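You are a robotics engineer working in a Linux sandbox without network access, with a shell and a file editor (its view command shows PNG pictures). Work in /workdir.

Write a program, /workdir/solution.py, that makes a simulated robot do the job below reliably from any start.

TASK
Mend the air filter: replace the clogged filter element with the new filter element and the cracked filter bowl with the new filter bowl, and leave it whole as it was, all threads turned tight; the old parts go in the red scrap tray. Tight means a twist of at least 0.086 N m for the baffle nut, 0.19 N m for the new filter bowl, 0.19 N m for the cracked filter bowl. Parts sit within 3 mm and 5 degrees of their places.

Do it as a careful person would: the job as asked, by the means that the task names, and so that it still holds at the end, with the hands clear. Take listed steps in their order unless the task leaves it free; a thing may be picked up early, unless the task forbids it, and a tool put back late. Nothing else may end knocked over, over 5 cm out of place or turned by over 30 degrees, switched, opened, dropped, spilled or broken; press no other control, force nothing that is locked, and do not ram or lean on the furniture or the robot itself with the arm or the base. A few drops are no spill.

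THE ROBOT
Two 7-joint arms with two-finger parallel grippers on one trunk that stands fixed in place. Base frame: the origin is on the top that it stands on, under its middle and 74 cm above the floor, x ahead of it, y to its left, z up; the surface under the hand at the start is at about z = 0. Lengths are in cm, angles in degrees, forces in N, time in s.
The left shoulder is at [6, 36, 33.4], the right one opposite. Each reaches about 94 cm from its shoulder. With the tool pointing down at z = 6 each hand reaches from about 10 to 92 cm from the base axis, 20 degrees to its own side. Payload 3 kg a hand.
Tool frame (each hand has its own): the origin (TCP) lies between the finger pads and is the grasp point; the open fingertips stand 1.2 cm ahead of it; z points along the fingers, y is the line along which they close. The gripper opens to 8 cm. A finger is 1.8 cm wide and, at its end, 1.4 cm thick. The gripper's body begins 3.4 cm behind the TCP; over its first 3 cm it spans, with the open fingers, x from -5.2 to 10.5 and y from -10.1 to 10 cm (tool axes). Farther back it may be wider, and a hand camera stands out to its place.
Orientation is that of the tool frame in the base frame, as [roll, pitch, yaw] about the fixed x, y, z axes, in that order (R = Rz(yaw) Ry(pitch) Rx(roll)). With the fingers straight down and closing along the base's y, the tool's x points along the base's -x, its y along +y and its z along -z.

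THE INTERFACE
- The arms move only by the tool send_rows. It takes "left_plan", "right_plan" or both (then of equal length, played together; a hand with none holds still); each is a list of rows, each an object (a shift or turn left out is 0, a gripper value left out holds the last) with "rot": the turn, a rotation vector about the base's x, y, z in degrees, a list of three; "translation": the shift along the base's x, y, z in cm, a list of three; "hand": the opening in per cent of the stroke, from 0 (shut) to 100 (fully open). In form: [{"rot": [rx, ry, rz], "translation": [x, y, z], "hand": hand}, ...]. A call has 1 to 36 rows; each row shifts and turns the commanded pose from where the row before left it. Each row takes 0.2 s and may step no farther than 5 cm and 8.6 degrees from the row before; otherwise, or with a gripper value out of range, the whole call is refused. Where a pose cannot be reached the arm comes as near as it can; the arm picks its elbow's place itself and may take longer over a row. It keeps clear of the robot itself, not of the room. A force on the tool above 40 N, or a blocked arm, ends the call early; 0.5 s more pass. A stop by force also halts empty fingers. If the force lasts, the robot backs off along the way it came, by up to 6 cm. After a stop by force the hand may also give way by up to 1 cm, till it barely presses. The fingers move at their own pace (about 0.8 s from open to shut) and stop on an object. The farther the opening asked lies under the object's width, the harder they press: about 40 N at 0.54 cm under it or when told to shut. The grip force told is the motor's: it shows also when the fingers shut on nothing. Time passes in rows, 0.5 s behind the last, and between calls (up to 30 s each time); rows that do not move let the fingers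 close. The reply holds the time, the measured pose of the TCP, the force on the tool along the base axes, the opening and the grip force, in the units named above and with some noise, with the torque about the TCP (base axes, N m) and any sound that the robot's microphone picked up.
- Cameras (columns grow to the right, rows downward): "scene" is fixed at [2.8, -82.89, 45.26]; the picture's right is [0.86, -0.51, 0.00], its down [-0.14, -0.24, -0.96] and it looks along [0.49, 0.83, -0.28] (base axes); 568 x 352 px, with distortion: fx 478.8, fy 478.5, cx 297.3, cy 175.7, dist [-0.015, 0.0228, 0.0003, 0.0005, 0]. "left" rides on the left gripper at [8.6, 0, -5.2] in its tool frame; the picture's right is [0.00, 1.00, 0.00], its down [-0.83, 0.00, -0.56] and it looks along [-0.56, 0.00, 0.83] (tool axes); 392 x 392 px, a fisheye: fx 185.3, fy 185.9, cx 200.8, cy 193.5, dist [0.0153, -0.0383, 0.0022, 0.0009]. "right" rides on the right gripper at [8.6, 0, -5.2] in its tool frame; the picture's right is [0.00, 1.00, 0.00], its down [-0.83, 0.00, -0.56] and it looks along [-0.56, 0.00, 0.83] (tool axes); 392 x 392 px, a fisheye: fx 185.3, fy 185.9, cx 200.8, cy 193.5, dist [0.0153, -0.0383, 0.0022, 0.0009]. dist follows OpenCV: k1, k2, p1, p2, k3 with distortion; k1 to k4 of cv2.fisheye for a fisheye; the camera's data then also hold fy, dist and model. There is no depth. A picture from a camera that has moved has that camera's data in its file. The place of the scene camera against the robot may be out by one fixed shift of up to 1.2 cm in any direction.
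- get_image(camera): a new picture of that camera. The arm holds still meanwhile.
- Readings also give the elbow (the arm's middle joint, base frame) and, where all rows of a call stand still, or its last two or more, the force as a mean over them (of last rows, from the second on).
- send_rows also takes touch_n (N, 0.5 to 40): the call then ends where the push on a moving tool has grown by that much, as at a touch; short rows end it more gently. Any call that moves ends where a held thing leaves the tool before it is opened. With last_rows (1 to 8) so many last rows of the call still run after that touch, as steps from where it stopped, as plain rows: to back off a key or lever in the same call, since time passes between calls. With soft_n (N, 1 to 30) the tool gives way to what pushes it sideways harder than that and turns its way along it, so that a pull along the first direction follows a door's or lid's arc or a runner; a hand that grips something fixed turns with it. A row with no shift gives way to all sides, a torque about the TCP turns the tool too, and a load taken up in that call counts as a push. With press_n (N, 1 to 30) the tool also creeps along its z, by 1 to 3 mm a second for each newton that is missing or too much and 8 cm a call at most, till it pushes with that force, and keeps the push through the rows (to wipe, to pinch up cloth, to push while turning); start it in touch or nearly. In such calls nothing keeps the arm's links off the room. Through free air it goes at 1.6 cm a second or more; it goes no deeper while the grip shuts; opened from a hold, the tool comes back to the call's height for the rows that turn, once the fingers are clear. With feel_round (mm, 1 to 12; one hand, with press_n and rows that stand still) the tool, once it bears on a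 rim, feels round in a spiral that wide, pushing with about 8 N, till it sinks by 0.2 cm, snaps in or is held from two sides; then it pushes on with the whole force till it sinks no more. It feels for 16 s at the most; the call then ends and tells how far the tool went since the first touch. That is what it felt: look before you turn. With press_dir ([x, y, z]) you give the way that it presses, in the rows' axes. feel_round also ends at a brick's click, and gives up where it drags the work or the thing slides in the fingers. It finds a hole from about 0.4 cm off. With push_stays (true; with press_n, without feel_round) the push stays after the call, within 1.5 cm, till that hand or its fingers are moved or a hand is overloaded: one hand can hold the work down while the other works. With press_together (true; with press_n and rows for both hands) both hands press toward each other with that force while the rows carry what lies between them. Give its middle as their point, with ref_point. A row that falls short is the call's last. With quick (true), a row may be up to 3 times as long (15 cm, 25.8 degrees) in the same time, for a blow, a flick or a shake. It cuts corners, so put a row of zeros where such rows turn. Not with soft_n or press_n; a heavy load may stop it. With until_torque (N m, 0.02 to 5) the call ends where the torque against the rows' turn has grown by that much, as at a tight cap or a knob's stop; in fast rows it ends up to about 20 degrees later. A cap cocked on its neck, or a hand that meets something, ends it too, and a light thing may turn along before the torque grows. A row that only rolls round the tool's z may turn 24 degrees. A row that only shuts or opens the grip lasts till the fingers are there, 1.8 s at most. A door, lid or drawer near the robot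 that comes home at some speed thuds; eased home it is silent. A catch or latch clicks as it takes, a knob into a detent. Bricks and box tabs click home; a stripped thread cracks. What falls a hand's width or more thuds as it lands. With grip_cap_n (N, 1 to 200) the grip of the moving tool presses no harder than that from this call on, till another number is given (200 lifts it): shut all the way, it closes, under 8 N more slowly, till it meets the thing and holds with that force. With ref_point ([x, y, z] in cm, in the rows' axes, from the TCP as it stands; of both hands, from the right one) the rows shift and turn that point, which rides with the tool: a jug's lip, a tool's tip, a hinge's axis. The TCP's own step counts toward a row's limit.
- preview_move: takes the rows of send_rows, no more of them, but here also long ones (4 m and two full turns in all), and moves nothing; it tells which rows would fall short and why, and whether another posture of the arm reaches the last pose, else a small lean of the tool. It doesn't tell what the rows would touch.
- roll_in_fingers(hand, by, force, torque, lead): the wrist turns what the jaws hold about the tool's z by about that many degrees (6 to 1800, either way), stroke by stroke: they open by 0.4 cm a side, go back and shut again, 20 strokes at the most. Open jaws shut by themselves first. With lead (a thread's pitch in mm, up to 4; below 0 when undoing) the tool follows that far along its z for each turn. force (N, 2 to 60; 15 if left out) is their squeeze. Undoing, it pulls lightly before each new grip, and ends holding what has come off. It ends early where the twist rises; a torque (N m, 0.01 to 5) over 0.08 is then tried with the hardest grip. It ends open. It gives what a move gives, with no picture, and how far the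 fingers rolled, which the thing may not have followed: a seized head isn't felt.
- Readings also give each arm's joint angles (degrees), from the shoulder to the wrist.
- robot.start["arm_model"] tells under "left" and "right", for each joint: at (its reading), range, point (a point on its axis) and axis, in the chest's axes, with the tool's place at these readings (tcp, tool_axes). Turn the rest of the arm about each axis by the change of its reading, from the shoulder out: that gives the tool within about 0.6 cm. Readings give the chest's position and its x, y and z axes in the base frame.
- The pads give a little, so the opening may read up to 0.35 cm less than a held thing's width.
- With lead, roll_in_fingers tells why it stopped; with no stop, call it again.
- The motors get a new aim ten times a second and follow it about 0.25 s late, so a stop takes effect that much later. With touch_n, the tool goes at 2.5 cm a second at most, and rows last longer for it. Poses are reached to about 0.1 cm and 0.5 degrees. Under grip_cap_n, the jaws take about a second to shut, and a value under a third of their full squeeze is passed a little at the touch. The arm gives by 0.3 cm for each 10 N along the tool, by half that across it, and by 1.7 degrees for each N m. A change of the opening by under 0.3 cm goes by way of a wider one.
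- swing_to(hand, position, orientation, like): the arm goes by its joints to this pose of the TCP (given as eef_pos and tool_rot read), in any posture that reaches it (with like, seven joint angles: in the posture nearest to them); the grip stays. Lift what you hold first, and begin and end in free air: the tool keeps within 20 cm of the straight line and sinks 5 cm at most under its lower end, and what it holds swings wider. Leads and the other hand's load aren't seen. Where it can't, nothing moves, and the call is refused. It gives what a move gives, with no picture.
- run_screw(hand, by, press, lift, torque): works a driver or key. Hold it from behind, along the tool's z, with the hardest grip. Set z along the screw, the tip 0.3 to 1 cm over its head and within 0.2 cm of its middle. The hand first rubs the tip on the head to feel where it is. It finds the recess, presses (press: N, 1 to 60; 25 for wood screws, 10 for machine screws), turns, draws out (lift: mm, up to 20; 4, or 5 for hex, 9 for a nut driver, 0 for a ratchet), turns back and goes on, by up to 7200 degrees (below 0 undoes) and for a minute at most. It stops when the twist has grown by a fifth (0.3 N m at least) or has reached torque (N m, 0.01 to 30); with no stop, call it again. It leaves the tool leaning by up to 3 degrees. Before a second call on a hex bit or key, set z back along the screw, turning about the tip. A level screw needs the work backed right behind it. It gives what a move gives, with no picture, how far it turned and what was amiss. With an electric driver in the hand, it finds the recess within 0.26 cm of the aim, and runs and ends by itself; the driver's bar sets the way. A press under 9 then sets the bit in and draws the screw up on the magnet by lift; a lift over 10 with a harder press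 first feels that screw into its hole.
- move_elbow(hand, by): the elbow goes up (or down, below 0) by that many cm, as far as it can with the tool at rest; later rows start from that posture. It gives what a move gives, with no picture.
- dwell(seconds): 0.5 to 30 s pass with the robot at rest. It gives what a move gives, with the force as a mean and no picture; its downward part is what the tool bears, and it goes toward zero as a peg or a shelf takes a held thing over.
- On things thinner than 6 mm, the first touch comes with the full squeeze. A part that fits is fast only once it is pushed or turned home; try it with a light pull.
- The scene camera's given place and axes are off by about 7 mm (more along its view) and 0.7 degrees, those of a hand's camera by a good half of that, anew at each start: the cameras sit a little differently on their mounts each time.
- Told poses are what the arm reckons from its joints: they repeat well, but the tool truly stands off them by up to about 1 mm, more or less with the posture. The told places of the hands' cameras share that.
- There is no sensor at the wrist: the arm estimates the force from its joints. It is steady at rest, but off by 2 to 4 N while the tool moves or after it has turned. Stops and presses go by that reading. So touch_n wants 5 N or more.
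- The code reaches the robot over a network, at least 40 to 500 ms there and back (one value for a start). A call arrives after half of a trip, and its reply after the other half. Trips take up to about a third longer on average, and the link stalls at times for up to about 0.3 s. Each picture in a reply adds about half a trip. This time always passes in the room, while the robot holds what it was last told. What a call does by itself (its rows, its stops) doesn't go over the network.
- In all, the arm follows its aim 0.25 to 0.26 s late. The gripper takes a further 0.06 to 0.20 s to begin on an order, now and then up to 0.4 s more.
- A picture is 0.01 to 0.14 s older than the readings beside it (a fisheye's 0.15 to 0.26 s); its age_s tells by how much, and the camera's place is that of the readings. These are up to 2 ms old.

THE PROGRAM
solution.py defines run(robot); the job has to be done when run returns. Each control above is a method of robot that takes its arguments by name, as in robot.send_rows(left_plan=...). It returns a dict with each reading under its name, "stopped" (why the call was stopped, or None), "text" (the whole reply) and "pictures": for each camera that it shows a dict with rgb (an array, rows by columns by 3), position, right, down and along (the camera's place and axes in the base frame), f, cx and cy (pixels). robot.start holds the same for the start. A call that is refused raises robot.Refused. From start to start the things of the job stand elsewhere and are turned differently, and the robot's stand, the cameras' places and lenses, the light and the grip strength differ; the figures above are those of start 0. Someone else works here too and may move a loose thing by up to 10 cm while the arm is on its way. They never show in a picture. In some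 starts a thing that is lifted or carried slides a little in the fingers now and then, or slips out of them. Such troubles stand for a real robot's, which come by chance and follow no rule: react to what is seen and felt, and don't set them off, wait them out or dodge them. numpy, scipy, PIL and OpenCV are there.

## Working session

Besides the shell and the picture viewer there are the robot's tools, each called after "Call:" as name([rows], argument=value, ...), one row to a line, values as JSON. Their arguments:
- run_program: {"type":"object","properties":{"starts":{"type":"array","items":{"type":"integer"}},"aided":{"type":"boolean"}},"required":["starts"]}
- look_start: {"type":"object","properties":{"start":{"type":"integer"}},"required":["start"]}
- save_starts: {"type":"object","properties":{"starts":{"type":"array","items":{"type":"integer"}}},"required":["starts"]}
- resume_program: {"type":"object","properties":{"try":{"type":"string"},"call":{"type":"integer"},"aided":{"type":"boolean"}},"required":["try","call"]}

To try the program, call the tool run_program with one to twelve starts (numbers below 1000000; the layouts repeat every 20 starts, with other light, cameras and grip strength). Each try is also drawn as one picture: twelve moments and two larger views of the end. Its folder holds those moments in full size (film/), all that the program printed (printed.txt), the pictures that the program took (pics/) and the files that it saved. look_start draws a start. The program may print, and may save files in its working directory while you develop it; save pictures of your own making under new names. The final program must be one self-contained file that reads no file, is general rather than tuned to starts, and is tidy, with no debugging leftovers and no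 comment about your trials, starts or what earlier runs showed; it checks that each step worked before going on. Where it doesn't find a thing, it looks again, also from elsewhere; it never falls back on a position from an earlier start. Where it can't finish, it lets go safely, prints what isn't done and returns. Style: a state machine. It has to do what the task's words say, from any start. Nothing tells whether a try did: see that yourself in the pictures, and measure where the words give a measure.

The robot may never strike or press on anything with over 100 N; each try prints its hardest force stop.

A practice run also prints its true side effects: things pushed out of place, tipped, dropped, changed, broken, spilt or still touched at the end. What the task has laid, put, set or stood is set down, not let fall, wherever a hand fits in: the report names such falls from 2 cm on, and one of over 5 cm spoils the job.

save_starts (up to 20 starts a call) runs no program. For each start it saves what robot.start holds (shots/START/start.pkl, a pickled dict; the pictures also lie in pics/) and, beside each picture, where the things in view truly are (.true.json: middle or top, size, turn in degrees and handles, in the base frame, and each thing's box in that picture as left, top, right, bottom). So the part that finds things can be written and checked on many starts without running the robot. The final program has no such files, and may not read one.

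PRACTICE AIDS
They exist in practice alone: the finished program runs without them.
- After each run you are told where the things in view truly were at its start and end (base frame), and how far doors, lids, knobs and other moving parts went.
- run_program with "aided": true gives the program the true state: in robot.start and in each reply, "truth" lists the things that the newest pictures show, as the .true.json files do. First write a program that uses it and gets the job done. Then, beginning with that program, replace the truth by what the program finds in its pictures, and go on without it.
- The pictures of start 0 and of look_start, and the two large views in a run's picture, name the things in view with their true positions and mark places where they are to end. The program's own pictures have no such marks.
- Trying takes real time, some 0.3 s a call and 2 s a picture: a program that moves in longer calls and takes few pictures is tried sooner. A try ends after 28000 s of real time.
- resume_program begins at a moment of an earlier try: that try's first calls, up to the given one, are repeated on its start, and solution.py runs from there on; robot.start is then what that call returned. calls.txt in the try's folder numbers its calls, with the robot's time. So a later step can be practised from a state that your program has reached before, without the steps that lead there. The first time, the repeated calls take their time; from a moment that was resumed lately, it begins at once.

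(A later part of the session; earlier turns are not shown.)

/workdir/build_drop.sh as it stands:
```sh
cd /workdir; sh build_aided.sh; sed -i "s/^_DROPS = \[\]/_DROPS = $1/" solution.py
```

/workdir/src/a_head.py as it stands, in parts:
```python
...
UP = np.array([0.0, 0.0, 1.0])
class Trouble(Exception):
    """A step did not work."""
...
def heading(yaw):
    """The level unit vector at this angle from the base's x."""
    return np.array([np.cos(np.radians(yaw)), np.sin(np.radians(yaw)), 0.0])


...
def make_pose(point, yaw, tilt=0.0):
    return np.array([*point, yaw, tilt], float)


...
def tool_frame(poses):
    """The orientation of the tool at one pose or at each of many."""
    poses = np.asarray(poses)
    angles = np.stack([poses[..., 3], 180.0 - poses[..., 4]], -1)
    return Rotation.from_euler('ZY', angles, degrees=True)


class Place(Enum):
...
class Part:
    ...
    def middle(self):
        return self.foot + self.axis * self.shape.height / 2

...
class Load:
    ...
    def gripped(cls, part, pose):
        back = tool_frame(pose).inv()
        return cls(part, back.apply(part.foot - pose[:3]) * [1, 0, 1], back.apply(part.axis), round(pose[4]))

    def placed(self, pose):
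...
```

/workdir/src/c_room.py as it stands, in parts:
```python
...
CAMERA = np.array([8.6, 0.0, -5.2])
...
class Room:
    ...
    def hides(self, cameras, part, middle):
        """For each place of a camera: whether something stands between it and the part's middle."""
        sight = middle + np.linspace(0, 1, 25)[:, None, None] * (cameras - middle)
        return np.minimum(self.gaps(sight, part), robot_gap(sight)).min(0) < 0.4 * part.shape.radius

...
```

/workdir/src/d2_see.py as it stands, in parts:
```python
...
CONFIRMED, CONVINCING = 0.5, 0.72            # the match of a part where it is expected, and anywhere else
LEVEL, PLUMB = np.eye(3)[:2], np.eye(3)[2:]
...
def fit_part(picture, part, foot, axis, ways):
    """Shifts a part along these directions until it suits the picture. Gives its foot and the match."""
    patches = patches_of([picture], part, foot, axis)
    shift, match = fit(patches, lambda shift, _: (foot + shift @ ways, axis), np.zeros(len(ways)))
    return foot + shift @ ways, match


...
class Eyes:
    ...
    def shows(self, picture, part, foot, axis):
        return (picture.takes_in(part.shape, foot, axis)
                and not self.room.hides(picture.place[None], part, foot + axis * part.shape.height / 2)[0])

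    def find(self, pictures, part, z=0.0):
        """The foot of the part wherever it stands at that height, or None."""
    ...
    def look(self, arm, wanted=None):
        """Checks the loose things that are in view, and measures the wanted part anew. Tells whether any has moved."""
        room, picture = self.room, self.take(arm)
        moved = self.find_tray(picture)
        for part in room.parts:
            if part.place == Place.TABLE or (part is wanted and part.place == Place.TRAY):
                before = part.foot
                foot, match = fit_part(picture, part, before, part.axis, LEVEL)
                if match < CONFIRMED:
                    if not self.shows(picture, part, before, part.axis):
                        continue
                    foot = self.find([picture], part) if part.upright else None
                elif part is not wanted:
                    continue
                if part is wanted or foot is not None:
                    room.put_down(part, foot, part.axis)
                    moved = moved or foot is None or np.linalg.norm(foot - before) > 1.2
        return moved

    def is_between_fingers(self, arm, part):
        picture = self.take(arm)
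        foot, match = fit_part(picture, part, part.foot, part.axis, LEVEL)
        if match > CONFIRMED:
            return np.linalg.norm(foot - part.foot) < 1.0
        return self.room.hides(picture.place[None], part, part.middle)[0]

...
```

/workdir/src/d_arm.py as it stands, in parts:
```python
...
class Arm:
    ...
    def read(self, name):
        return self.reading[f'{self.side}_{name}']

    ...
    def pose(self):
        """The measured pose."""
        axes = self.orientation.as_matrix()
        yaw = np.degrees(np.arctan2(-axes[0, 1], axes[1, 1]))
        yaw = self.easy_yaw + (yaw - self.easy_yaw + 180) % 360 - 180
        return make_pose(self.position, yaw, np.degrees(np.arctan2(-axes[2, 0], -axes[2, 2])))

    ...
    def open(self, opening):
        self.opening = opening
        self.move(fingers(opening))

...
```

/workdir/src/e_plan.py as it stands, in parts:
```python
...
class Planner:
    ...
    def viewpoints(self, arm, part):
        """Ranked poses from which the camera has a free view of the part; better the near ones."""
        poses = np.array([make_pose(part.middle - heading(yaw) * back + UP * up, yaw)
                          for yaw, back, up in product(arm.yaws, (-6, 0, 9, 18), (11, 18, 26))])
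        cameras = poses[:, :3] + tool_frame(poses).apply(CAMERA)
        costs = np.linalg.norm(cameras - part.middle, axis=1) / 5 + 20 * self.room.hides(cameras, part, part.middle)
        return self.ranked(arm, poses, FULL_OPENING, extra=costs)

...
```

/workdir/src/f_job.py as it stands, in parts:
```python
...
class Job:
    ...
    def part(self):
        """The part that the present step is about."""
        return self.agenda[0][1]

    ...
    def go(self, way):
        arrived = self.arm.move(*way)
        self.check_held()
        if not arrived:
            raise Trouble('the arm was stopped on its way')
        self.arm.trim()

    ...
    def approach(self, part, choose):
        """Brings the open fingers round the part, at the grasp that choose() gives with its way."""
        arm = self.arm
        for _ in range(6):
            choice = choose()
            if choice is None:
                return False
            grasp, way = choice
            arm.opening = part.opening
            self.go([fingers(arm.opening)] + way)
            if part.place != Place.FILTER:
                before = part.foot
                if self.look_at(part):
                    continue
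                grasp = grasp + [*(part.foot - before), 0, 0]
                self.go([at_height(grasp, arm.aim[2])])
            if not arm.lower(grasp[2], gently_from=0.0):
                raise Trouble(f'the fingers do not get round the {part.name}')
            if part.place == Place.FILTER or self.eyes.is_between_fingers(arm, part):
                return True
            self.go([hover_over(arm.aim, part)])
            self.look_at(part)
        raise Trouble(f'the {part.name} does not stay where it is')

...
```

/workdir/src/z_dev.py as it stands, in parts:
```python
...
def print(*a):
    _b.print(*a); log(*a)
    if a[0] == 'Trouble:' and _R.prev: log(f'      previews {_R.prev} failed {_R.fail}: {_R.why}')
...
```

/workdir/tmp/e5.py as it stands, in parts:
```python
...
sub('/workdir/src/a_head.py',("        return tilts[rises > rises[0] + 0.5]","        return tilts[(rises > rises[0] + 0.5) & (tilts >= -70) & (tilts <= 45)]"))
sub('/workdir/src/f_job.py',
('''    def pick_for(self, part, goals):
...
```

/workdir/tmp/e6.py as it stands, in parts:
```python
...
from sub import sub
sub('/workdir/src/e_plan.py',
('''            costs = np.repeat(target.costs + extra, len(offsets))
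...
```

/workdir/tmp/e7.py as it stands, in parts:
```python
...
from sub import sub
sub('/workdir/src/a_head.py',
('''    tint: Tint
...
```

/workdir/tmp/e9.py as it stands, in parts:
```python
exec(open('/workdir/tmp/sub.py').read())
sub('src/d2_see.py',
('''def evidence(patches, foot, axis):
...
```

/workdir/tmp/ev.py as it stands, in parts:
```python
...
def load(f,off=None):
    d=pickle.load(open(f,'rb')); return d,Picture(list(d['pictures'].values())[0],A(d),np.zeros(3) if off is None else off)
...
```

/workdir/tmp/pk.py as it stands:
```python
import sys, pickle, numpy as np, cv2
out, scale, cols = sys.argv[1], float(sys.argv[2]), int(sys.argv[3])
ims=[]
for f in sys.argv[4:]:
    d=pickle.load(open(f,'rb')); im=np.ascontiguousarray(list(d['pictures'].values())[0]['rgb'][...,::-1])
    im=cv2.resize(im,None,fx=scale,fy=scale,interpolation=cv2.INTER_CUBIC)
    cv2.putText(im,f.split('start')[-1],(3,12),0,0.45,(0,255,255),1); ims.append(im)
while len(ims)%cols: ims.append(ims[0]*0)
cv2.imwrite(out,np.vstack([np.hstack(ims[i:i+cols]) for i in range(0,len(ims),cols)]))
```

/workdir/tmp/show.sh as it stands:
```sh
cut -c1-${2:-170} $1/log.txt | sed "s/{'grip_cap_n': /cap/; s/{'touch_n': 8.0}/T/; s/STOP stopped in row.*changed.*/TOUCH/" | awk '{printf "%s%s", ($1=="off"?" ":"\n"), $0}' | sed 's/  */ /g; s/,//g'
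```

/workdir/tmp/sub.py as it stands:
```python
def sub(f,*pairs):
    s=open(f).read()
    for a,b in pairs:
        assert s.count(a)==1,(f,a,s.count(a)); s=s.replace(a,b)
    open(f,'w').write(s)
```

```bash
cd /workdir; cat > tmp/e10.py <<'EOF'
exec(open('/workdir/tmp/sub.py').read())
sub('src/e_plan.py',
('''        """Ranked poses from which the camera has a free view of the part; better the near ones."""
        poses = np.array([make_pose(part.middle - heading(yaw) * back + UP * up, yaw)
                          for yaw, back, up in product(arm.yaws, (-6, 0, 9, 18), (11, 18, 26))])
        cameras = poses[:, :3] + tool_frame(poses).apply(CAMERA)
        costs = np.linalg.norm(cameras - part.middle, axis=1) / 5 + 20 * self.room.hides(cameras, part, part.middle)
''','''        """Ranked poses from which the camera has a free view of the part; better those near its top end."""
        top = part.middle + part.axis * [1, 1, 0] * part.shape.height / 2
        poses = np.array([make_pose(top - heading(yaw) * back + UP * up, yaw)
                          for yaw, back, up in product(arm.yaws, (-6, 0, 9, 18), (11, 18, 26))])
        cameras = poses[:, :3] + tool_frame(poses).apply(CAMERA)
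        costs = np.linalg.norm(cameras - top, axis=1) / 5 + 20 * self.room.hides(cameras, part, part.middle)
'''))
sub('src/d2_see.py',
('''                    if not self.shows(picture, part, before, part.axis):
                        continue
                    foot = self.find([picture], part) if part.upright else None
''','''                    if not (part.upright and self.shows(picture, part, before, UP)):
                        continue
                    foot = self.find([picture], part)
'''),
('''        foot, match = fit_part(picture, part, part.foot, part.axis, LEVEL)
        if match > CONFIRMED:''','''        foot, match = fit_part(picture, part, part.foot, UP, LEVEL)
        if match > CONFIRMED:'''))
sub('src/f_job.py',
('''            if part.place == Place.FILTER or self.eyes.is_between_fingers(arm, part):''',
 '''            if part.place == Place.FILTER or not part.upright or self.eyes.is_between_fingers(arm, part):'''),
('''            raise Trouble('the arm was stopped on its way')''',
 '''            raise Trouble(f"the arm did not get there ({self.arm.reading['stopped'] or 'out of reach'})")'''))
sub('src/a_head.py',
('''        back = tool_frame(pose).inv()
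        return cls(part, back.apply(part.foot - pose[:3]) * [1, 0, 1], back.apply(part.axis), round(pose[4]))
''','''        """The part as the fingers hold it once they have pushed it to their middle."""
        foot, axis = tool_frame(pose).inv().apply([part.foot - pose[:3], part.axis]) * [1, 0, 1]
        return cls(part, foot, axis / np.linalg.norm(axis), round(pose[4]))
'''))
EOF
python3 tmp/e10.py; sh build_drop.sh "[('new filter bowl',1),('new filter element',1),('baffle nut',1),('baffle nut',2),('cracked filter bowl',1),('clogged filter element',1),('new filter bowl',1)]"; python3 tmp/pk.py tmp/a.png 1.1 3 runs/028_start201/p0{20,21,22,23,24,27}.pkl
```

```text
(no output)
```

View /workdir/tmp/a.png

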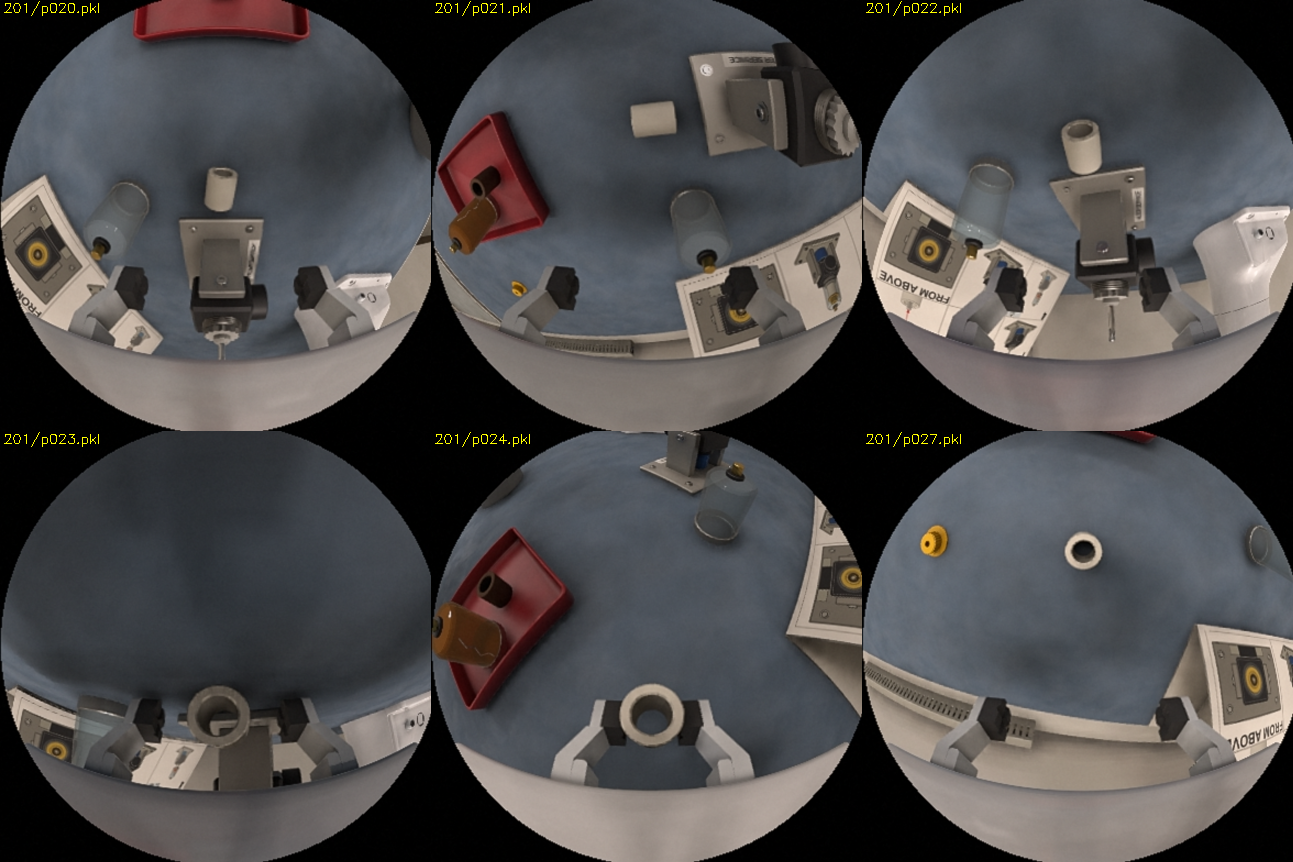

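Call:
run_program(starts=[203,212,213,215,216,217,219,220,224,228,231,238], aided=true)

```text
start 203: the program ran to its end; ended at 344 s after 198 calls; force stops 0; side effects: none; picture: runs/029_start203/film.png
truly, at the start (base frame, cm): new filter bowl middle [37.6, 7.8, 4.3], turned 154.0 degrees; cracked filter bowl middle [27.0, 11.0, 13.3], turned -90.0 degrees; red scrap tray top [38.6, -12.3, 0.4], turned 100.0 degrees; leaflet middle [57.2, 22.7, 13.3], turned -86.0 degrees; red scrap tray middle [38.6, -12.3, 1.3], turned 100.0 degrees
truly, at the end (base frame, cm): new filter element middle [11.5, 2.6, 1.6], turned -126.0 degrees; baffle nut middle [54.0, -12.1, 0.8], turned -174.0 degrees; new filter bowl middle [37.6, 7.8, 4.3], turned 154.0 degrees; clogged filter element middle [38.4, -10.7, 2.0], turned -90.0 degrees; cracked filter bowl middle [36.7, -16.2, 4.7], turned 0.0 degrees; red scrap tray top [38.6, -12.3, 0.4], turned 100.0 degrees; red scrap tray middle [38.6, -12.3, 1.3], turned 100.0 degrees
ingers do not get round the new filter element
 155  293.8 r n19 [11.55, 2.55, 8.52] yaw 60 tilt 0 F [2.1, 0.1, 2.0] Tz 0.12 w 5.22 0.0 {'touch_n': 8.0}  {'right hand out of reach, approached as far as the arm can': "row 7 (row 7: the arm would meet the robot's body; short by 0.4 cm and 0.0 degrees)"}
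Trouble: the fingers do not get round the new filter element
 162  302.1 r n19 [11.52, 2.51, 8.15] yaw 60 tilt 0 F [-0.3, 1.4, -0.8] Tz -0.04 w 5.22 0.2 {'touch_n': 8.0}  {'right hand out of reach, approached as far as the arm can': "row 8 (row 8: the arm would meet the robot's body; short by 0.5 cm and 0.0 degrees)"}
Trouble: the fingers do not get round the new filter element
 169  309.4 r n19 [11.53, 2.48, 8.65] yaw 60 tilt -0 F [-1.1, -0.2, -0.5] Tz -0.03 w 5.22 0.2 {'touch_n': 8.0}  {'right hand out of reach, approached as far as the arm can': "row 7 (row 7: the arm would meet the robot's body; short by 0.5 cm and 0.0 degrees)"}
Trouble: the fingers do not get round the new filter element
 176  317.8 r n19 [11.56, 2.45, 8.04] yaw 60 tilt 0 F [0.2, 0.6, 2.1] Tz 0.08 w 5.22 0.0 {'touch_n': 8.0}  {'right hand out of reach, approached as far as the arm can': "row 8 (row 8: the arm would meet the robot's body; short by 0.4 cm and 0.0 degrees)"}
Trouble: the fingers do not get round the new filter element
 183  325.8 r n19 [11.49, 2.54, 8.1] yaw 60 tilt 0 F [0.6, -0.2, 0.4] Tz 0.2 w 5.22 0.1 {'touch_n': 8.0}  {'right hand out of reach, approached as far as the arm can': "row 8 (row 8: the arm would meet the robot's body; short by 0.4 cm and 0.0 degrees)"}
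Trouble: the fingers do not get round the new filter element
 190  333.1 r n19 [11.54, 2.53, 8.62] yaw 60 tilt 0 F [0.0, 1.9, 1.1] Tz 0.25 w 5.22 0.1 {'touch_n': 8.0}  {'right hand out of reach, approached as far as the arm can': "row 7 (row 7: the arm would meet the robot's body; short by 0.5 cm and 0.0 degrees)"}
Trouble: the fingers do not get round the new filter element
 197  340.9 r n19 [11.52, 2.58, 8.13] yaw 60 tilt 0 F [-0.7, -0.2, -0.7] Tz 0.22 w 5.22 0.1 {'touch_n': 8.0}  {'right hand out of reach, approached as far as the arm can': "row 8 (row 8: the arm would meet the robot's body; short by 0.5 cm and 0.0 degrees)"}
Trouble: the fingers do not get round the new filter element
give_up Not done: seat (new filter element)
Not done: start thread (baffle nut)
Not done: tighten (baffle nut)
Not done: start thread (new filter bowl)
Not done: tighten (new filter bowl)
Not done: inspect (new filter bowl)

start 212: the program ran to its end; ended at 646 s after 267 calls; force stops 0; side effects: none; picture: runs/029_start212/film.png
truly, at the start (base frame, cm): new filter element middle [22.4, 19.5, 1.6], turned 171.0 degrees; new filter bowl middle [33.9, 33.2, 4.3], turned -178.0 degrees; cracked filter bowl middle [32.0, 21.0, 13.3], turned -90.0 degrees; red scrap tray top [32.0, -10.0, 0.4], turned -90.0 degrees; leaflet middle [58.1, 31.0, 13.3], turned -111.0 degrees; red scrap tray middle [32.0, -10.0, 1.3], turned -90.0 degrees
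truly, at the end (base frame, cm): new filter element middle [32.0, 21.0, 12.0], turned -145.0 degrees; baffle nut middle [32.0, 21.0, 14.4], turned -8.0 degrees; new filter bowl middle [32.0, 21.0, 13.3], turned -41.0 degrees; clogged filter element middle [31.4, -13.1, 2.0], turned -90.0 degrees; cracked filter bowl middle [29.1, -7.1, 4.7], turned 0.0 degrees; red scrap tray top [32.0, -10.0, 0.4], turned -90.0 degrees; red scrap tray middle [32.0, -10.0, 1.3], turned -90.0 degrees
^cb ^bn ^ce ^cb ^ne(15)  122  279.2 r n15 [39.78, 4.87, 13.51] yaw 60 tilt 15 F [0.9, -0.9, -1.3] Tz -0.06 w 0.0 4.6  STOP stopped in row 11 (right hand): the held thing left the tool; the commanded pose is now the measured one 
Trouble: the new filter element has left the fingers
search found lean0 [32.1 10.7] (true 0 [32.1, 10.6, 1.6]) ^ne(15) ^ne h0.00 ^bn h0.04 ^nb #DROP new filter bowl 0 9
 225  523.0 r n9 [32.08, 20.96, 23.2] yaw 180 tilt -0 F [0.1, 1.1, -0.6] Tz -0.05 w 0.79 0.1   {'heard': 'thud'}
Trouble: the new filter bowl has left the fingers
search found lean0 [33.8 33.4] (true 0 [33.9, 33.4, 4.3]) ^nb h0.04 The filter is mended.

start 213: the program ran to its end; ended at 555 s after 212 calls; force stops 0; side effects: none; picture: runs/029_start213/film.png
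truly, at the start (base frame, cm): new filter element middle [16.7, 13.6, 1.6], turned 63.0 degrees; new filter bowl middle [36.2, 16.8, 4.3], turned -114.0 degrees; cracked filter bowl middle [27.0, 21.0, 13.3], turned -90.0 degrees; red scrap tray top [27.0, -10.0, 0.4], turned -90.0 degrees; leaflet middle [54.8, 29.4, 13.3], turned -101.0 degrees
truly, at the end (base frame, cm): new filter element middle [27.0, 21.0, 12.0], turned 169.0 degrees; baffle nut middle [27.0, 21.0, 14.4], turned -6.0 degrees; new filter bowl middle [27.0, 21.0, 13.3], turned 129.0 degrees; clogged filter element middle [26.7, -7.9, 2.0], turned -90.0 degrees; cracked filter bowl middle [29.7, -11.8, 4.7], turned 62.0 degrees; red scrap tray top [27.0, -10.0, 0.4], turned -90.0 degrees; red scrap tray middle [27.0, -10.0, 1.3], turned -90.0 degrees
^cb #DROP cracked filter bowl 3 16
  38   86.3 r n16 [46.01, -4.03, 9.76] yaw 90 tilt 0 F [0.1, -1.0, 0.2] Tz 0.04 w 0.03 0.1   {'heard': 'thud'}
Trouble: the cracked filter bowl has left the fingers
search found lean0 [36.2  9.1] (true 0 [36.2, 9.0, 4.3]) ^bn ^ce ^cb ^ne h0.12 ^bn h0.06 ^nb h0.06 The filter is mended.

start 215: the program ran to its end; ended at 616 s after 280 calls; force stops 1, the hardest at 40 N; side effects: none; picture: runs/029_start215/film.png
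truly, at the start (base frame, cm): new filter element middle [37.0, 2.8, 1.6], turned 5.0 degrees; new filter bowl middle [37.7, -4.5, 4.3], turned -104.0 degrees; cracked filter bowl middle [27.0, 6.0, 13.3], turned -90.0 degrees; red scrap tray top [32.2, -19.7, 0.4], turned 103.0 degrees; leaflet middle [58.1, 18.1, 13.3], turned -81.0 degrees
truly, at the end (base frame, cm): new filter element middle [27.0, 6.0, 12.0], turned 5.0 degrees; baffle nut middle [27.0, 6.0, 14.4], turned -177.0 degrees; new filter bowl middle [27.0, 6.0, 13.3], turned 155.0 degrees; clogged filter element middle [34.1, -19.4, 2.0], turned -150.0 degrees; cracked filter bowl middle [33.7, -15.7, 4.7], turned 110.0 degrees; red scrap tray top [32.2, -19.7, 0.4], turned 103.0 degrees; red scrap tray middle [32.2, -19.7, 1.3], turned 103.0 degrees; leaflet middle [58.1, 18.1, 13.3], turned -81.0 degrees
^cb #DROP cracked filter bowl 6 16
  38   80.8 r n16 [52.01, -17.96, 9.71] yaw 90 tilt 0 F [-1.1, -0.1, 2.0] Tz 0.06 w 0.0 22.6   {'heard': 'thud'}
Trouble: the cracked filter bowl has left the fingers
search found lean0 [ 44.8 -10.9] (true 0 [44.8, -11.0, 4.3]) ^bn ^ce ^cb  110  230.5 r n4 [42.43, -11.75, 12.78] yaw 102 tilt -0 F [0.3, 2.0, -0.1] Tz 0.02 w 0.37 0.0  STOP stopped in row 2 (right hand): the held thing left the tool; the commanded pose is now the measured one 
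Trouble: the cracked filter bowl has left the fingers
search found lean90 [50.7 -8.8] (true 90 [51.6, -8.6, 2.2]) #OFF p022 cracked filter bowl [2.68 0.97 2.3 ]
^cb(15) #SLID p023 cracked filter bowl [-1.4   0.13  0.46] 175
search found lean90 [ 50.2 -36. ] (true 90 [50.9, -37.0, 2.2]) #OFF p027 cracked filter bowl [ 2.06 -3.66  2.8 ]
^cb(-45) #SLID p028 cracked filter bowl [0.   0.02 0.02] 5
search found lean0 [ 48.  -14.3] (true 0 [48.1, -14.3, 4.3]) ^cb ^ne h-0.01 ^bn h-0.03 ^nb  262  544.5 r n8 [27.0, 5.97, 15.31] yaw 180 tilt -0 F [-0.5, 0.1, 0.0] Tz -0.15 w 4.4 19.9 {'touch_n': 8.0} STOP stopped in row 8 (right hand): the force on the tool passed its limit at 40 N (the readings are from after the stop); the commanded pose is now the measured one 
h-0.04 The filter is mended.

start 216: the program ran to its end; ended at 621 s after 282 calls; force stops 0; side effects: none; picture: runs/029_start216/film.png
truly, at the start (base frame, cm): new filter element middle [15.9, -3.4, 1.6], turned 117.0 degrees; new filter bowl middle [24.1, 4.2, 4.3], turned 30.0 degrees; cracked filter bowl middle [12.0, 6.0, 13.3], turned -90.0 degrees; red scrap tray top [7.7, -17.3, 0.4], turned 91.0 degrees; leaflet middle [40.8, 7.4, 13.3], turned -84.0 degrees
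truly, at the end (base frame, cm): new filter element middle [12.0, 6.0, 12.0], turned 117.0 degrees; baffle nut middle [12.0, 6.0, 14.4], turned 101.0 degrees; new filter bowl middle [12.0, 6.0, 13.3], turned -103.0 degrees; clogged filter element middle [8.3, -20.0, 2.0], turned -60.0 degrees; cracked filter bowl middle [10.5, -15.2, 4.7], turned -15.0 degrees; red scrap tray top [7.7, -17.3, 0.4], turned 91.0 degrees; leaflet middle [40.8, 7.4, 13.3], turned -84.0 degrees; red scrap tray middle [7.7, -17.3, 1.3], turned 91.0 degrees
^cb ^bn #DROP baffle nut 0 15
Trouble: the baffle nut has left the fingers
search h0.47 ^bn ^ceL ^cb(-30) ^ne h-0.02 ^bn Trouble: the baffle nut has not taken its thread
#SLID p032 baffle nut [ 0.19  0.01 -0.06] 2
^bn h0.02 ^nb h-0.01 The filter is mended.

start 217: the program ran to its end; ended at 694 s after 238 calls; force stops 0; side effects: none; picture: runs/029_start217/film.png
truly, at the start (base frame, cm): new filter element middle [34.1, 19.0, 1.6], turned 99.0 degrees; new filter bowl middle [28.0, -6.7, 4.3], turned 22.0 degrees; cracked filter bowl middle [27.0, 11.0, 13.3], turned -90.0 degrees; red scrap tray top [27.0, -20.0, 0.4], turned -90.0 degrees; leaflet middle [50.8, 18.7, 13.3], turned -92.0 degrees
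truly, at the end (base frame, cm): new filter element middle [27.0, 11.0, 12.0], turned -172.0 degrees; baffle nut middle [27.0, 11.0, 14.4], turned -176.0 degrees; new filter bowl middle [27.0, 11.0, 13.3], turned -155.0 degrees; clogged filter element middle [26.7, -18.1, 2.0], turned -120.0 degrees; cracked filter bowl middle [29.3, -22.2, 4.7], turned 125.0 degrees; red scrap tray top [27.0, -20.0, 0.4], turned -90.0 degrees; red scrap tray middle [27.0, -20.0, 1.3], turned -90.0 degrees; leaflet middle [50.8, 18.7, 13.3], turned -92.0 degrees
^cb #DROP cracked filter bowl 9 16
  38   95.1 r n16 [46.01, -15.95, 9.78] yaw 90 tilt -0 F [0.8, 1.2, -1.1] Tz 0.03 w 0.0 25.3   {'heard': 'thud'}
Trouble: the cracked filter bowl has left the fingers
search found lean0 [ 42.  -10.1] (true 0 [41.9, -10.1, 4.3]) ^bn #SLID p010 baffle nut [-0.07  0.06  0.84] 1
^ce(-15) ^cb(15) ^ne(-15) ^ne h-0.13 moved ^bn h-0.13 ^nb h-0.08 The filter is mended.

start 219: the program ran to its end; ended at 730 s after 297 calls; force stops 0; side effects: none; picture: runs/029_start219/film.png
truly, at the start (base frame, cm): new filter element middle [8.7, 20.1, 1.6], turned 64.0 degrees; new filter bowl middle [34.1, 1.3, 4.3], turned 35.0 degrees; cracked filter bowl middle [22.0, 16.0, 13.3], turned -90.0 degrees; red scrap tray top [16.8, -1.8, 0.4], turned -109.0 degrees; leaflet middle [49.5, 19.7, 13.3], turned -92.0 degrees
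truly, at the end (base frame, cm): new filter element middle [22.0, 16.0, 12.0], turned 64.0 degrees; baffle nut middle [22.0, 16.0, 14.4], turned -11.0 degrees; new filter bowl middle [22.0, 16.0, 13.3], turned -49.0 degrees; clogged filter element middle [18.7, -2.4, 2.0], turned -30.0 degrees; cracked filter bowl middle [16.9, 2.1, 4.7], turned 105.0 degrees; red scrap tray top [16.8, -1.8, 0.4], turned -109.0 degrees; red scrap tray middle [16.8, -1.8, 1.3], turned -109.0 degrees; leaflet middle [49.6, 19.7, 13.3], turned -92.0 degrees
^cb ^bn ^ce ^cb ^ne h-0.18 ^bn h-0.12 ^nb #DROP new filter bowl 20 33
 184  458.4 r n33 [21.96, 16.06, 23.06] yaw -180 tilt 0 F [-0.4, 0.9, -2.5] Tz 0.17 w 0.0 27.0   {'heard': 'thud'}
Trouble: the new filter bowl has left the fingers
search found lean90 [37. 17.] (true 90 [37.0, 17.1, 2.2]) #OFF p028 new filter bowl [-2.85  3.07  2.3 ]
^nb(15)  204  503.3 r n3 [35.34, 18.82, 11.46] yaw -30 tilt 15 F [-0.6, -0.2, -1.2] Tz -0.12 w 1.38 0.0  STOP stopped in row 3 (right hand): the held thing left the tool; the commanded pose is now the measured one 
Trouble: the new filter bowl has left the fingers
search found lean90 [35.5 21.5] (true 90 [35.4, 21.5, 2.2]) #OFF p033 new filter bowl [-3.29  2.61  3.1 ]
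^nb #SLID p034 new filter bowl [1.36 0.23 0.02] 90
search found lean90 [ 33.1 -13. ] (true 90 [33.0, -13.0, 2.2]) #OFF p038 new filter bowl [-3.06  3.14  3.1 ]
^nb(25) #SLID p039 new filter bowl [ 0.16  0.01 -0.03] 5
search found lean0 [ 34.  -17.7] (true 0 [34.0, -17.6, 4.3]) ^nb h0.01 The filter is mended.

start 220: the program ran to its end; ended at 668 s after 265 calls; force stops 0; side effects: none; picture: runs/029_start220/film.png
truly, at the start (base frame, cm): new filter element middle [50.5, 12.0, 1.6], turned 72.0 degrees; new filter bowl middle [23.9, -2.9, 4.3], turned 43.0 degrees; cracked filter bowl middle [32.0, 16.0, 13.3], turned -90.0 degrees; red scrap tray top [32.0, -15.0, 0.4], turned -90.0 degrees; leaflet middle [65.7, 12.3, 13.3], turned -88.0 degrees; red scrap tray middle [32.0, -15.0, 1.3], turned -90.0 degrees
truly, at the end (base frame, cm): new filter element middle [32.0, 16.0, 12.0], turned 147.0 degrees; baffle nut middle [32.0, 16.0, 14.4], turned -8.0 degrees; new filter bowl middle [32.0, 16.0, 13.3], turned -120.0 degrees; clogged filter element middle [32.4, -12.4, 2.0], turned -90.0 degrees; cracked filter bowl middle [34.8, -18.5, 4.7], turned 2.0 degrees; red scrap tray top [32.0, -15.0, 0.4], turned -90.0 degrees; red scrap tray middle [32.0, -15.0, 1.3], turned -90.0 degrees
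^cb ^bn ^ce ^cb ^ne h0.07 ^bn h0.05 ^nb #DROP new filter bowl 1 9
Trouble: the new filter bowl has left the fingers
search found lean90 [23.3  3. ] (true 90 [23.4, 2.9, 2.2]) #OFF p028 new filter bowl [ 0.77 -3.76  3.1 ]
^nbL(15) #SLID p029 new filter bowl [-0.58  0.14  0.15] 6
search found lean0 [44.4  3.7] (true 0 [44.3, 3.6, 4.3]) ^nb h0.02 The filter is mended.

start 224: the program ran to its end; ended at 599 s after 226 calls; force stops 0; side effects: none; picture: runs/029_start224/film.png
truly, at the start (base frame, cm): new filter element middle [29.9, 24.0, 1.6], turned 100.0 degrees; new filter bowl middle [21.4, 9.2, 4.3], turned 14.0 degrees; cracked filter bowl middle [17.0, 21.0, 13.3], turned -90.0 degrees; red scrap tray top [19.3, -3.4, 0.4], turned 14.0 degrees; leaflet middle [46.9, 32.3, 13.3], turned -95.0 degrees
truly, at the end (base frame, cm): new filter element middle [17.0, 21.0, 12.0], turned -140.0 degrees; baffle nut middle [17.0, 21.0, 14.4], turned -1.0 degrees; new filter bowl middle [17.0, 21.0, 13.3], turned -118.0 degrees; clogged filter element middle [19.1, -5.4, 2.0], turned -60.0 degrees; cracked filter bowl middle [21.8, -1.4, 4.7], turned -179.0 degrees; red scrap tray top [19.3, -3.4, 0.4], turned 14.0 degrees; red scrap tray middle [19.3, -3.4, 1.3], turned 14.0 degrees
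^cb ^bn ^ce ^cb ^ne h-0.18 ^bn h-0.12 ^nb #DROP new filter bowl 0 9
Trouble: the new filter bowl has left the fingers
search found lean0 [21.3  9.3] (true 0 [21.3, 9.4, 4.3]) ^nb h0.01 The filter is mended.

start 228: the program ran to its end; ended at 743 s after 289 calls; force stops 0; side effects: none; picture: runs/029_start228/film.png
truly, at the start (base frame, cm): new filter element middle [9.3, 1.1, 1.6], turned 29.0 degrees; new filter bowl middle [32.4, -0.2, 4.3], turned 167.0 degrees; cracked filter bowl middle [17.0, 16.0, 13.3], turned -90.0 degrees; red scrap tray top [17.0, -15.0, 0.4], turned -90.0 degrees; leaflet middle [47.4, 24.0, 13.3], turned -92.0 degrees
truly, at the end (base frame, cm): new filter element middle [17.0, 16.0, 12.0], turned 30.0 degrees; baffle nut middle [17.0, 16.0, 14.4], turned -8.0 degrees; new filter bowl middle [17.0, 16.0, 13.3], turned 132.0 degrees; clogged filter element middle [16.7, -11.4, 2.0], turned -87.0 degrees; cracked filter bowl middle [14.6, -17.3, 4.7], turned 4.0 degrees; red scrap tray top [15.9, -15.9, 0.4], turned -87.0 degrees; red scrap tray middle [15.9, -15.9, 1.3], turned -87.0 degrees; leaflet middle [47.5, 24.0, 13.3], turned -92.0 degrees
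^cb ^bn ^ce(-15) ^cbL #SLID p014 cracked filter bowl [ 0.25 -0.02  0.02] 0
^ne h0.06 ^bn h0.16 ^nb #DROP new filter bowl 18 29
 196  513.5 r n29 [16.97, 16.01, 23.22] yaw -180 tilt -0 F [1.8, -2.2, 2.0] Tz 0.12 w 0.0 0.0   {'heard': 'thud'}
Trouble: the new filter bowl has left the fingers
search found lean90 [26.7 -7.9] (true 90 [26.8, -8.2, 2.2]) #OFF p028 new filter bowl [ 2.57 -3.3   3.1 ]
^nb(-15) #SLID p029 new filter bowl [0.77 0.1  0.18] 90
search found lean90 [ 36.  -10.7] (true 90 [36.0, -10.8, 2.2]) #OFF p033 new filter bowl [0.08 4.76 3.1 ]
^nb(25) #SLID p034 new filter bowl [ 0.35  0.01 -0.23] 5
search found lean0 [ 36.  -13.5] (true 0 [36.0, -13.6, 4.3]) ^nb h0.09 The filter is mended.

start 231: the program ran to its end; ended at 596 s after 234 calls; force stops 0; side effects: none; picture: runs/029_start231/film.png
truly, at the start (base frame, cm): new filter element middle [31.5, 7.6, 1.6], turned -15.0 degrees; new filter bowl middle [12.5, 10.0, 4.3], turned -5.0 degrees; cracked filter bowl middle [22.0, 6.0, 13.3], turned -90.0 degrees; red scrap tray top [22.0, -25.0, 0.4], turned -90.0 degrees; leaflet middle [49.7, -3.0, 13.3], turned -97.0 degrees
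truly, at the end (base frame, cm): baffle nut middle [22.0, 6.0, 14.4], turned -162.0 degrees; new filter bowl middle [22.0, 6.0, 13.3], turned -17.0 degrees; clogged filter element middle [21.6, -23.0, 2.0], turned -90.0 degrees; cracked filter bowl middle [24.2, -26.7, 4.7], turned -14.0 degrees; red scrap tray top [22.0, -25.0, 0.4], turned -90.0 degrees; leaflet middle [49.7, -3.0, 13.3], turned -97.0 degrees; red scrap tray middle [22.0, -25.0, 1.3], turned -90.0 degrees
^cb ^bn #DROP baffle nut 7 17
  69  186.5 r n17 [30.0, 21.93, 5.65] yaw 90 tilt -0 F [-2.5, -0.6, 3.4] Tz 0.0 w 0.0 0.0   {'heard': 'thud'}
Trouble: the baffle nut has left the fingers
search found lean0 [26.6 15.8] (true 0 [26.6, 15.8, 0.8]) ^ceL #OFF p013 clogged filter element [-0.46 -0.43  0.  ]
#OFF p014 cracked filter bowl [-0.5  -0.28  0.  ]
^cbL #SLID p016 cracked filter bowl [ 0.37  0.02 -0.05] 0
#OFF p017 cracked filter bowl [-0.64 -0.31  0.  ]
^ne(-30) ^ne h0.16 ^bn h0.06 ^nb h0.07 The filter is mended.

start 238: the program ran to its end; ended at 658 s after 252 calls; force stops 0; side effects: none; picture: runs/029_start238/film.png
truly, at the start (base frame, cm): new filter element middle [26.4, -4.1, 1.6], turned 177.0 degrees; new filter bowl middle [9.0, 4.6, 4.3], turned 130.0 degrees; cracked filter bowl middle [22.0, 11.0, 13.3], turned -90.0 degrees; red scrap tray top [22.0, -20.0, 0.4], turned -90.0 degrees; leaflet middle [47.9, 22.6, 13.3], turned -93.0 degrees
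truly, at the end (base frame, cm): new filter element middle [22.0, 11.0, 12.0], turned 176.0 degrees; baffle nut middle [22.0, 11.0, 14.4], turned -8.0 degrees; new filter bowl middle [22.0, 11.0, 13.3], turned -33.0 degrees; clogged filter element middle [23.6, -15.6, 2.0], turned -105.0 degrees; cracked filter bowl middle [20.8, -22.4, 4.7], turned 47.0 degrees; red scrap tray top [22.0, -20.0, 0.4], turned -90.0 degrees; red scrap tray middle [22.0, -20.0, 1.3], turned -90.0 degrees; leaflet middle [48.1, 22.8, 13.3], turned -93.0 degrees
^cb ^bn ^ce(-15) moved #OFF p012 cracked filter bowl [-4.33 -1.2   0.  ]
moved #OFF p013 cracked filter bowl [-0.1   0.46  0.  ]
#OFF p014 cracked filter bowl [0.53 0.38 0.  ]
^cbL #SLID p016 cracked filter bowl [-0.5  -0.02 -0.05] 0
#OFF p017 cracked filter bowl [0.17 0.51 0.  ]
^ne h-0.01 ^bn h0.05 ^nb #DROP new filter bowl 0 7
Trouble: the new filter bowl has left the fingers
search found lean0 [8.9 4.8] (true 0 [9.0, 4.8, 4.3]) ^nb h0.04 The filter is mended.
```

```bash
cd /workdir; sh tmp/show.sh runs/029_start203 200 | sed -n '/== fetch/,$p' | head -16; echo; echo 215; sh tmp/show.sh runs/029_start215 170 | sed -n '/^ *25[0-9] /,/^ *268 /p'
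```

```text
== fetch new filter element cpu 17
 110 243.1 r n10 [11.51 2.19 11.49] yaw 60 tilt 0 F [0.9 -0.6 -2.2] Tz 0.09 w 5.22 0.1 
 111 PIC p016 look [11.5 2.6 1.6] tilt 0 z [0.0 3.2]
 -> look False [ 0.06 -0.08 0. ] 
 112 245.0 r n1 [11.62 2.48 11.45] yaw 60 tilt 0 F [0.3 -1.2 -2.4] Tz 0.08 w 5.22 0.0 
 113 248.0 r n19 [11.61 2.5 8.13] yaw 60 tilt 0 F [-0.2 1.1 2.6] Tz -0.23 w 5.22 0.2 T {'right hand out of reach approached as far as the arm can': "row 8 (row 8: the arm would m
Trouble: the fingers do not get round the new filter element
== recover new filter element cpu 17
 114 249.2 r n3 [11.55 2.49 12.96] yaw 60 tilt -0 F [-1.1 1.0 0.4] Tz -0.09 w 5.22 0.1 
 115 PIC p017 look [11.5 2.6 1.6] tilt 0 z [0.0 3.2]
 -> look False [ 0.06 -0.08 0. ] 
== seat new filter element cpu 18
== fetch new filter element cpu 18
 117 251.6 r n3 [11.59 2.52 11.52] yaw 60 tilt -0 F [-0.8 -0.6 0.7] Tz -0.15 w 5.22 0.0 
 118 PIC p018 look [11.5 2.6 1.6] tilt 0 z [0.0 3.2]
 -> look False [ 0.03 -0.02 0. ] 

215
 250 525.5 r n8 [37.71 -4.73 12.67] yaw 105 tilt -0 F [0.8 -1.5 -0.2] Tz -0.12 w 7.04 0.1 
 251 PIC p042 look [37.7 -4.5 4.3] tilt 0 z [0.0 8.6]
 -> look False [-0.03 -0.05 0. ] 
 252 527.2 r n1 [37.77 -4.56 12.69] yaw 105 tilt -0 F [0.2 -1.1 -0.7] Tz -0.1 w 7.04 0.2 
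 253 530.5 r n14 [37.68 -4.56 5.79] yaw 105 tilt -0 F [1.3 -0.1 -0.4] Tz -0.03 w 7.04 0.0 T 
 254 PIC p043 is_between_fingers [37.7 -4.5 4.3] tilt 0 z [0.0 8.6]
 -> is_between_fingers True [-0.03 -0.05 0. ] 
 255 532.8 r n2 [37.69 -4.56 5.8] yaw 105 tilt -0 F [1.1 0.2 -0.7] Tz -0.05 w 4.4 19.6 cap22} 
 256 534.0 r n3 [37.7 -4.54 6.75] yaw 105 tilt -0 F [1.7 0.3 -2.7] Tz -0.2 w 4.4 19.8 
 257 534.9 r n2 [37.66 -4.56 12.78] yaw 105 tilt -0 F [0.8 2.0 -2.8] Tz -0.11 w 4.4 19.6 
== start_thread new filter bowl cpu 62
 259 538.2 r n13 [26.97 5.99 23.24] yaw 180 tilt -0 F [2.2 -0.4 -0.9] Tz -0.09 w 4.4 20.3 
 260 539.0 r n1 [26.99 5.99 22.7] yaw 180 tilt -0 F [1.6 1.4 -0.8] Tz 0.07 w 4.4 19.8 
 261 542.1 r n13 [26.96 5.97 16.34] yaw 180 tilt -0 F [-1.4 0.3 -0.9] Tz 0.01 w 4.4 19.9 T 
 262 544.5 r n8 [27.0 5.97 15.31] yaw 180 tilt -0 F [-0.5 0.1 0.0] Tz -0.15 w 4.4 19.9 T STOP stopped in row 8 (right hand): the force on the tool pas
 263 546.8 r n9 [26.99 5.97 15.21] yaw 0 tilt 0 F [4.4 -2.4 0.6] Tz -0.34 w 4.4 20.1 
 264 547.8 r n2 [26.99 5.96 15.21] yaw 0 tilt 0 F [6.7 1.1 -9.3] Tz -0.29 w 4.4 20.0 
 265 548.6 r n1 [26.99 5.96 15.21] yaw 0 tilt 0 F [5.1 -0.9 -2.1] Tz -0.33 w 4.4 19.8 
 266 554.6 r n19 [27.01 5.99 15.12] yaw -0 tilt 0 F [3.6 -0.9 1.0] Tz -0.26 w 4.4 19.9 cap22} 
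 267 560.4 r n19 [27.03 5.98 14.98] yaw -0 tilt 0 F [1.9 -1.8 2.2] Tz -0.34 w 4.4 20.6 cap22} 
 268 566.1 r n19 [26.99 5.97 14.91] yaw -0 tilt -0 F [0.4 -1.9 2.4] Tz -0.24 w 4.4 19.9 cap22} 
```

```bash
cd /workdir; cat > tmp/mv.py <<'EOF'
import sys, pickle, glob, numpy as np
for run in sys.argv[1:]:
    last={}
    for f in sorted(glob.glob(run+'/p*.pkl')):
        d=pickle.load(open(f,'rb'))
        for t in d['truth'] or []:
            if t['name'] in ('leaflet','red scrap tray') and 'centre' in t:
                c=np.array(t['centre']); n=t['name']
                if n in last and np.abs(c-last[n][0]).max()>0.05: print(run[-12:],n,last[n][1],last[n][0],'->',f[-8:-4],c,d['tag'])
                last[n]=c,f[-8:-4]
EOF
python3 tmp/mv.py runs/02[5689]_*
```

```text
029_start219 leaflet p028 [49.5 19.7 13.3] -> p029 [49.6 19.7 13.3] look new filter bowl
029_start228 leaflet p023 [47.4 24.  13.3] -> p024 [47.5 24.  13.3] look new filter bowl
029_start228 red scrap tray p028 [ 17.  -15.    1.3] -> p029 [ 15.9 -15.9   1.3] look new filter bowl
029_start238 leaflet p014 [47.9 22.6 13.3] -> p015 [48.1 22.8 13.3] is_between_fingers cracked filter bowl
```

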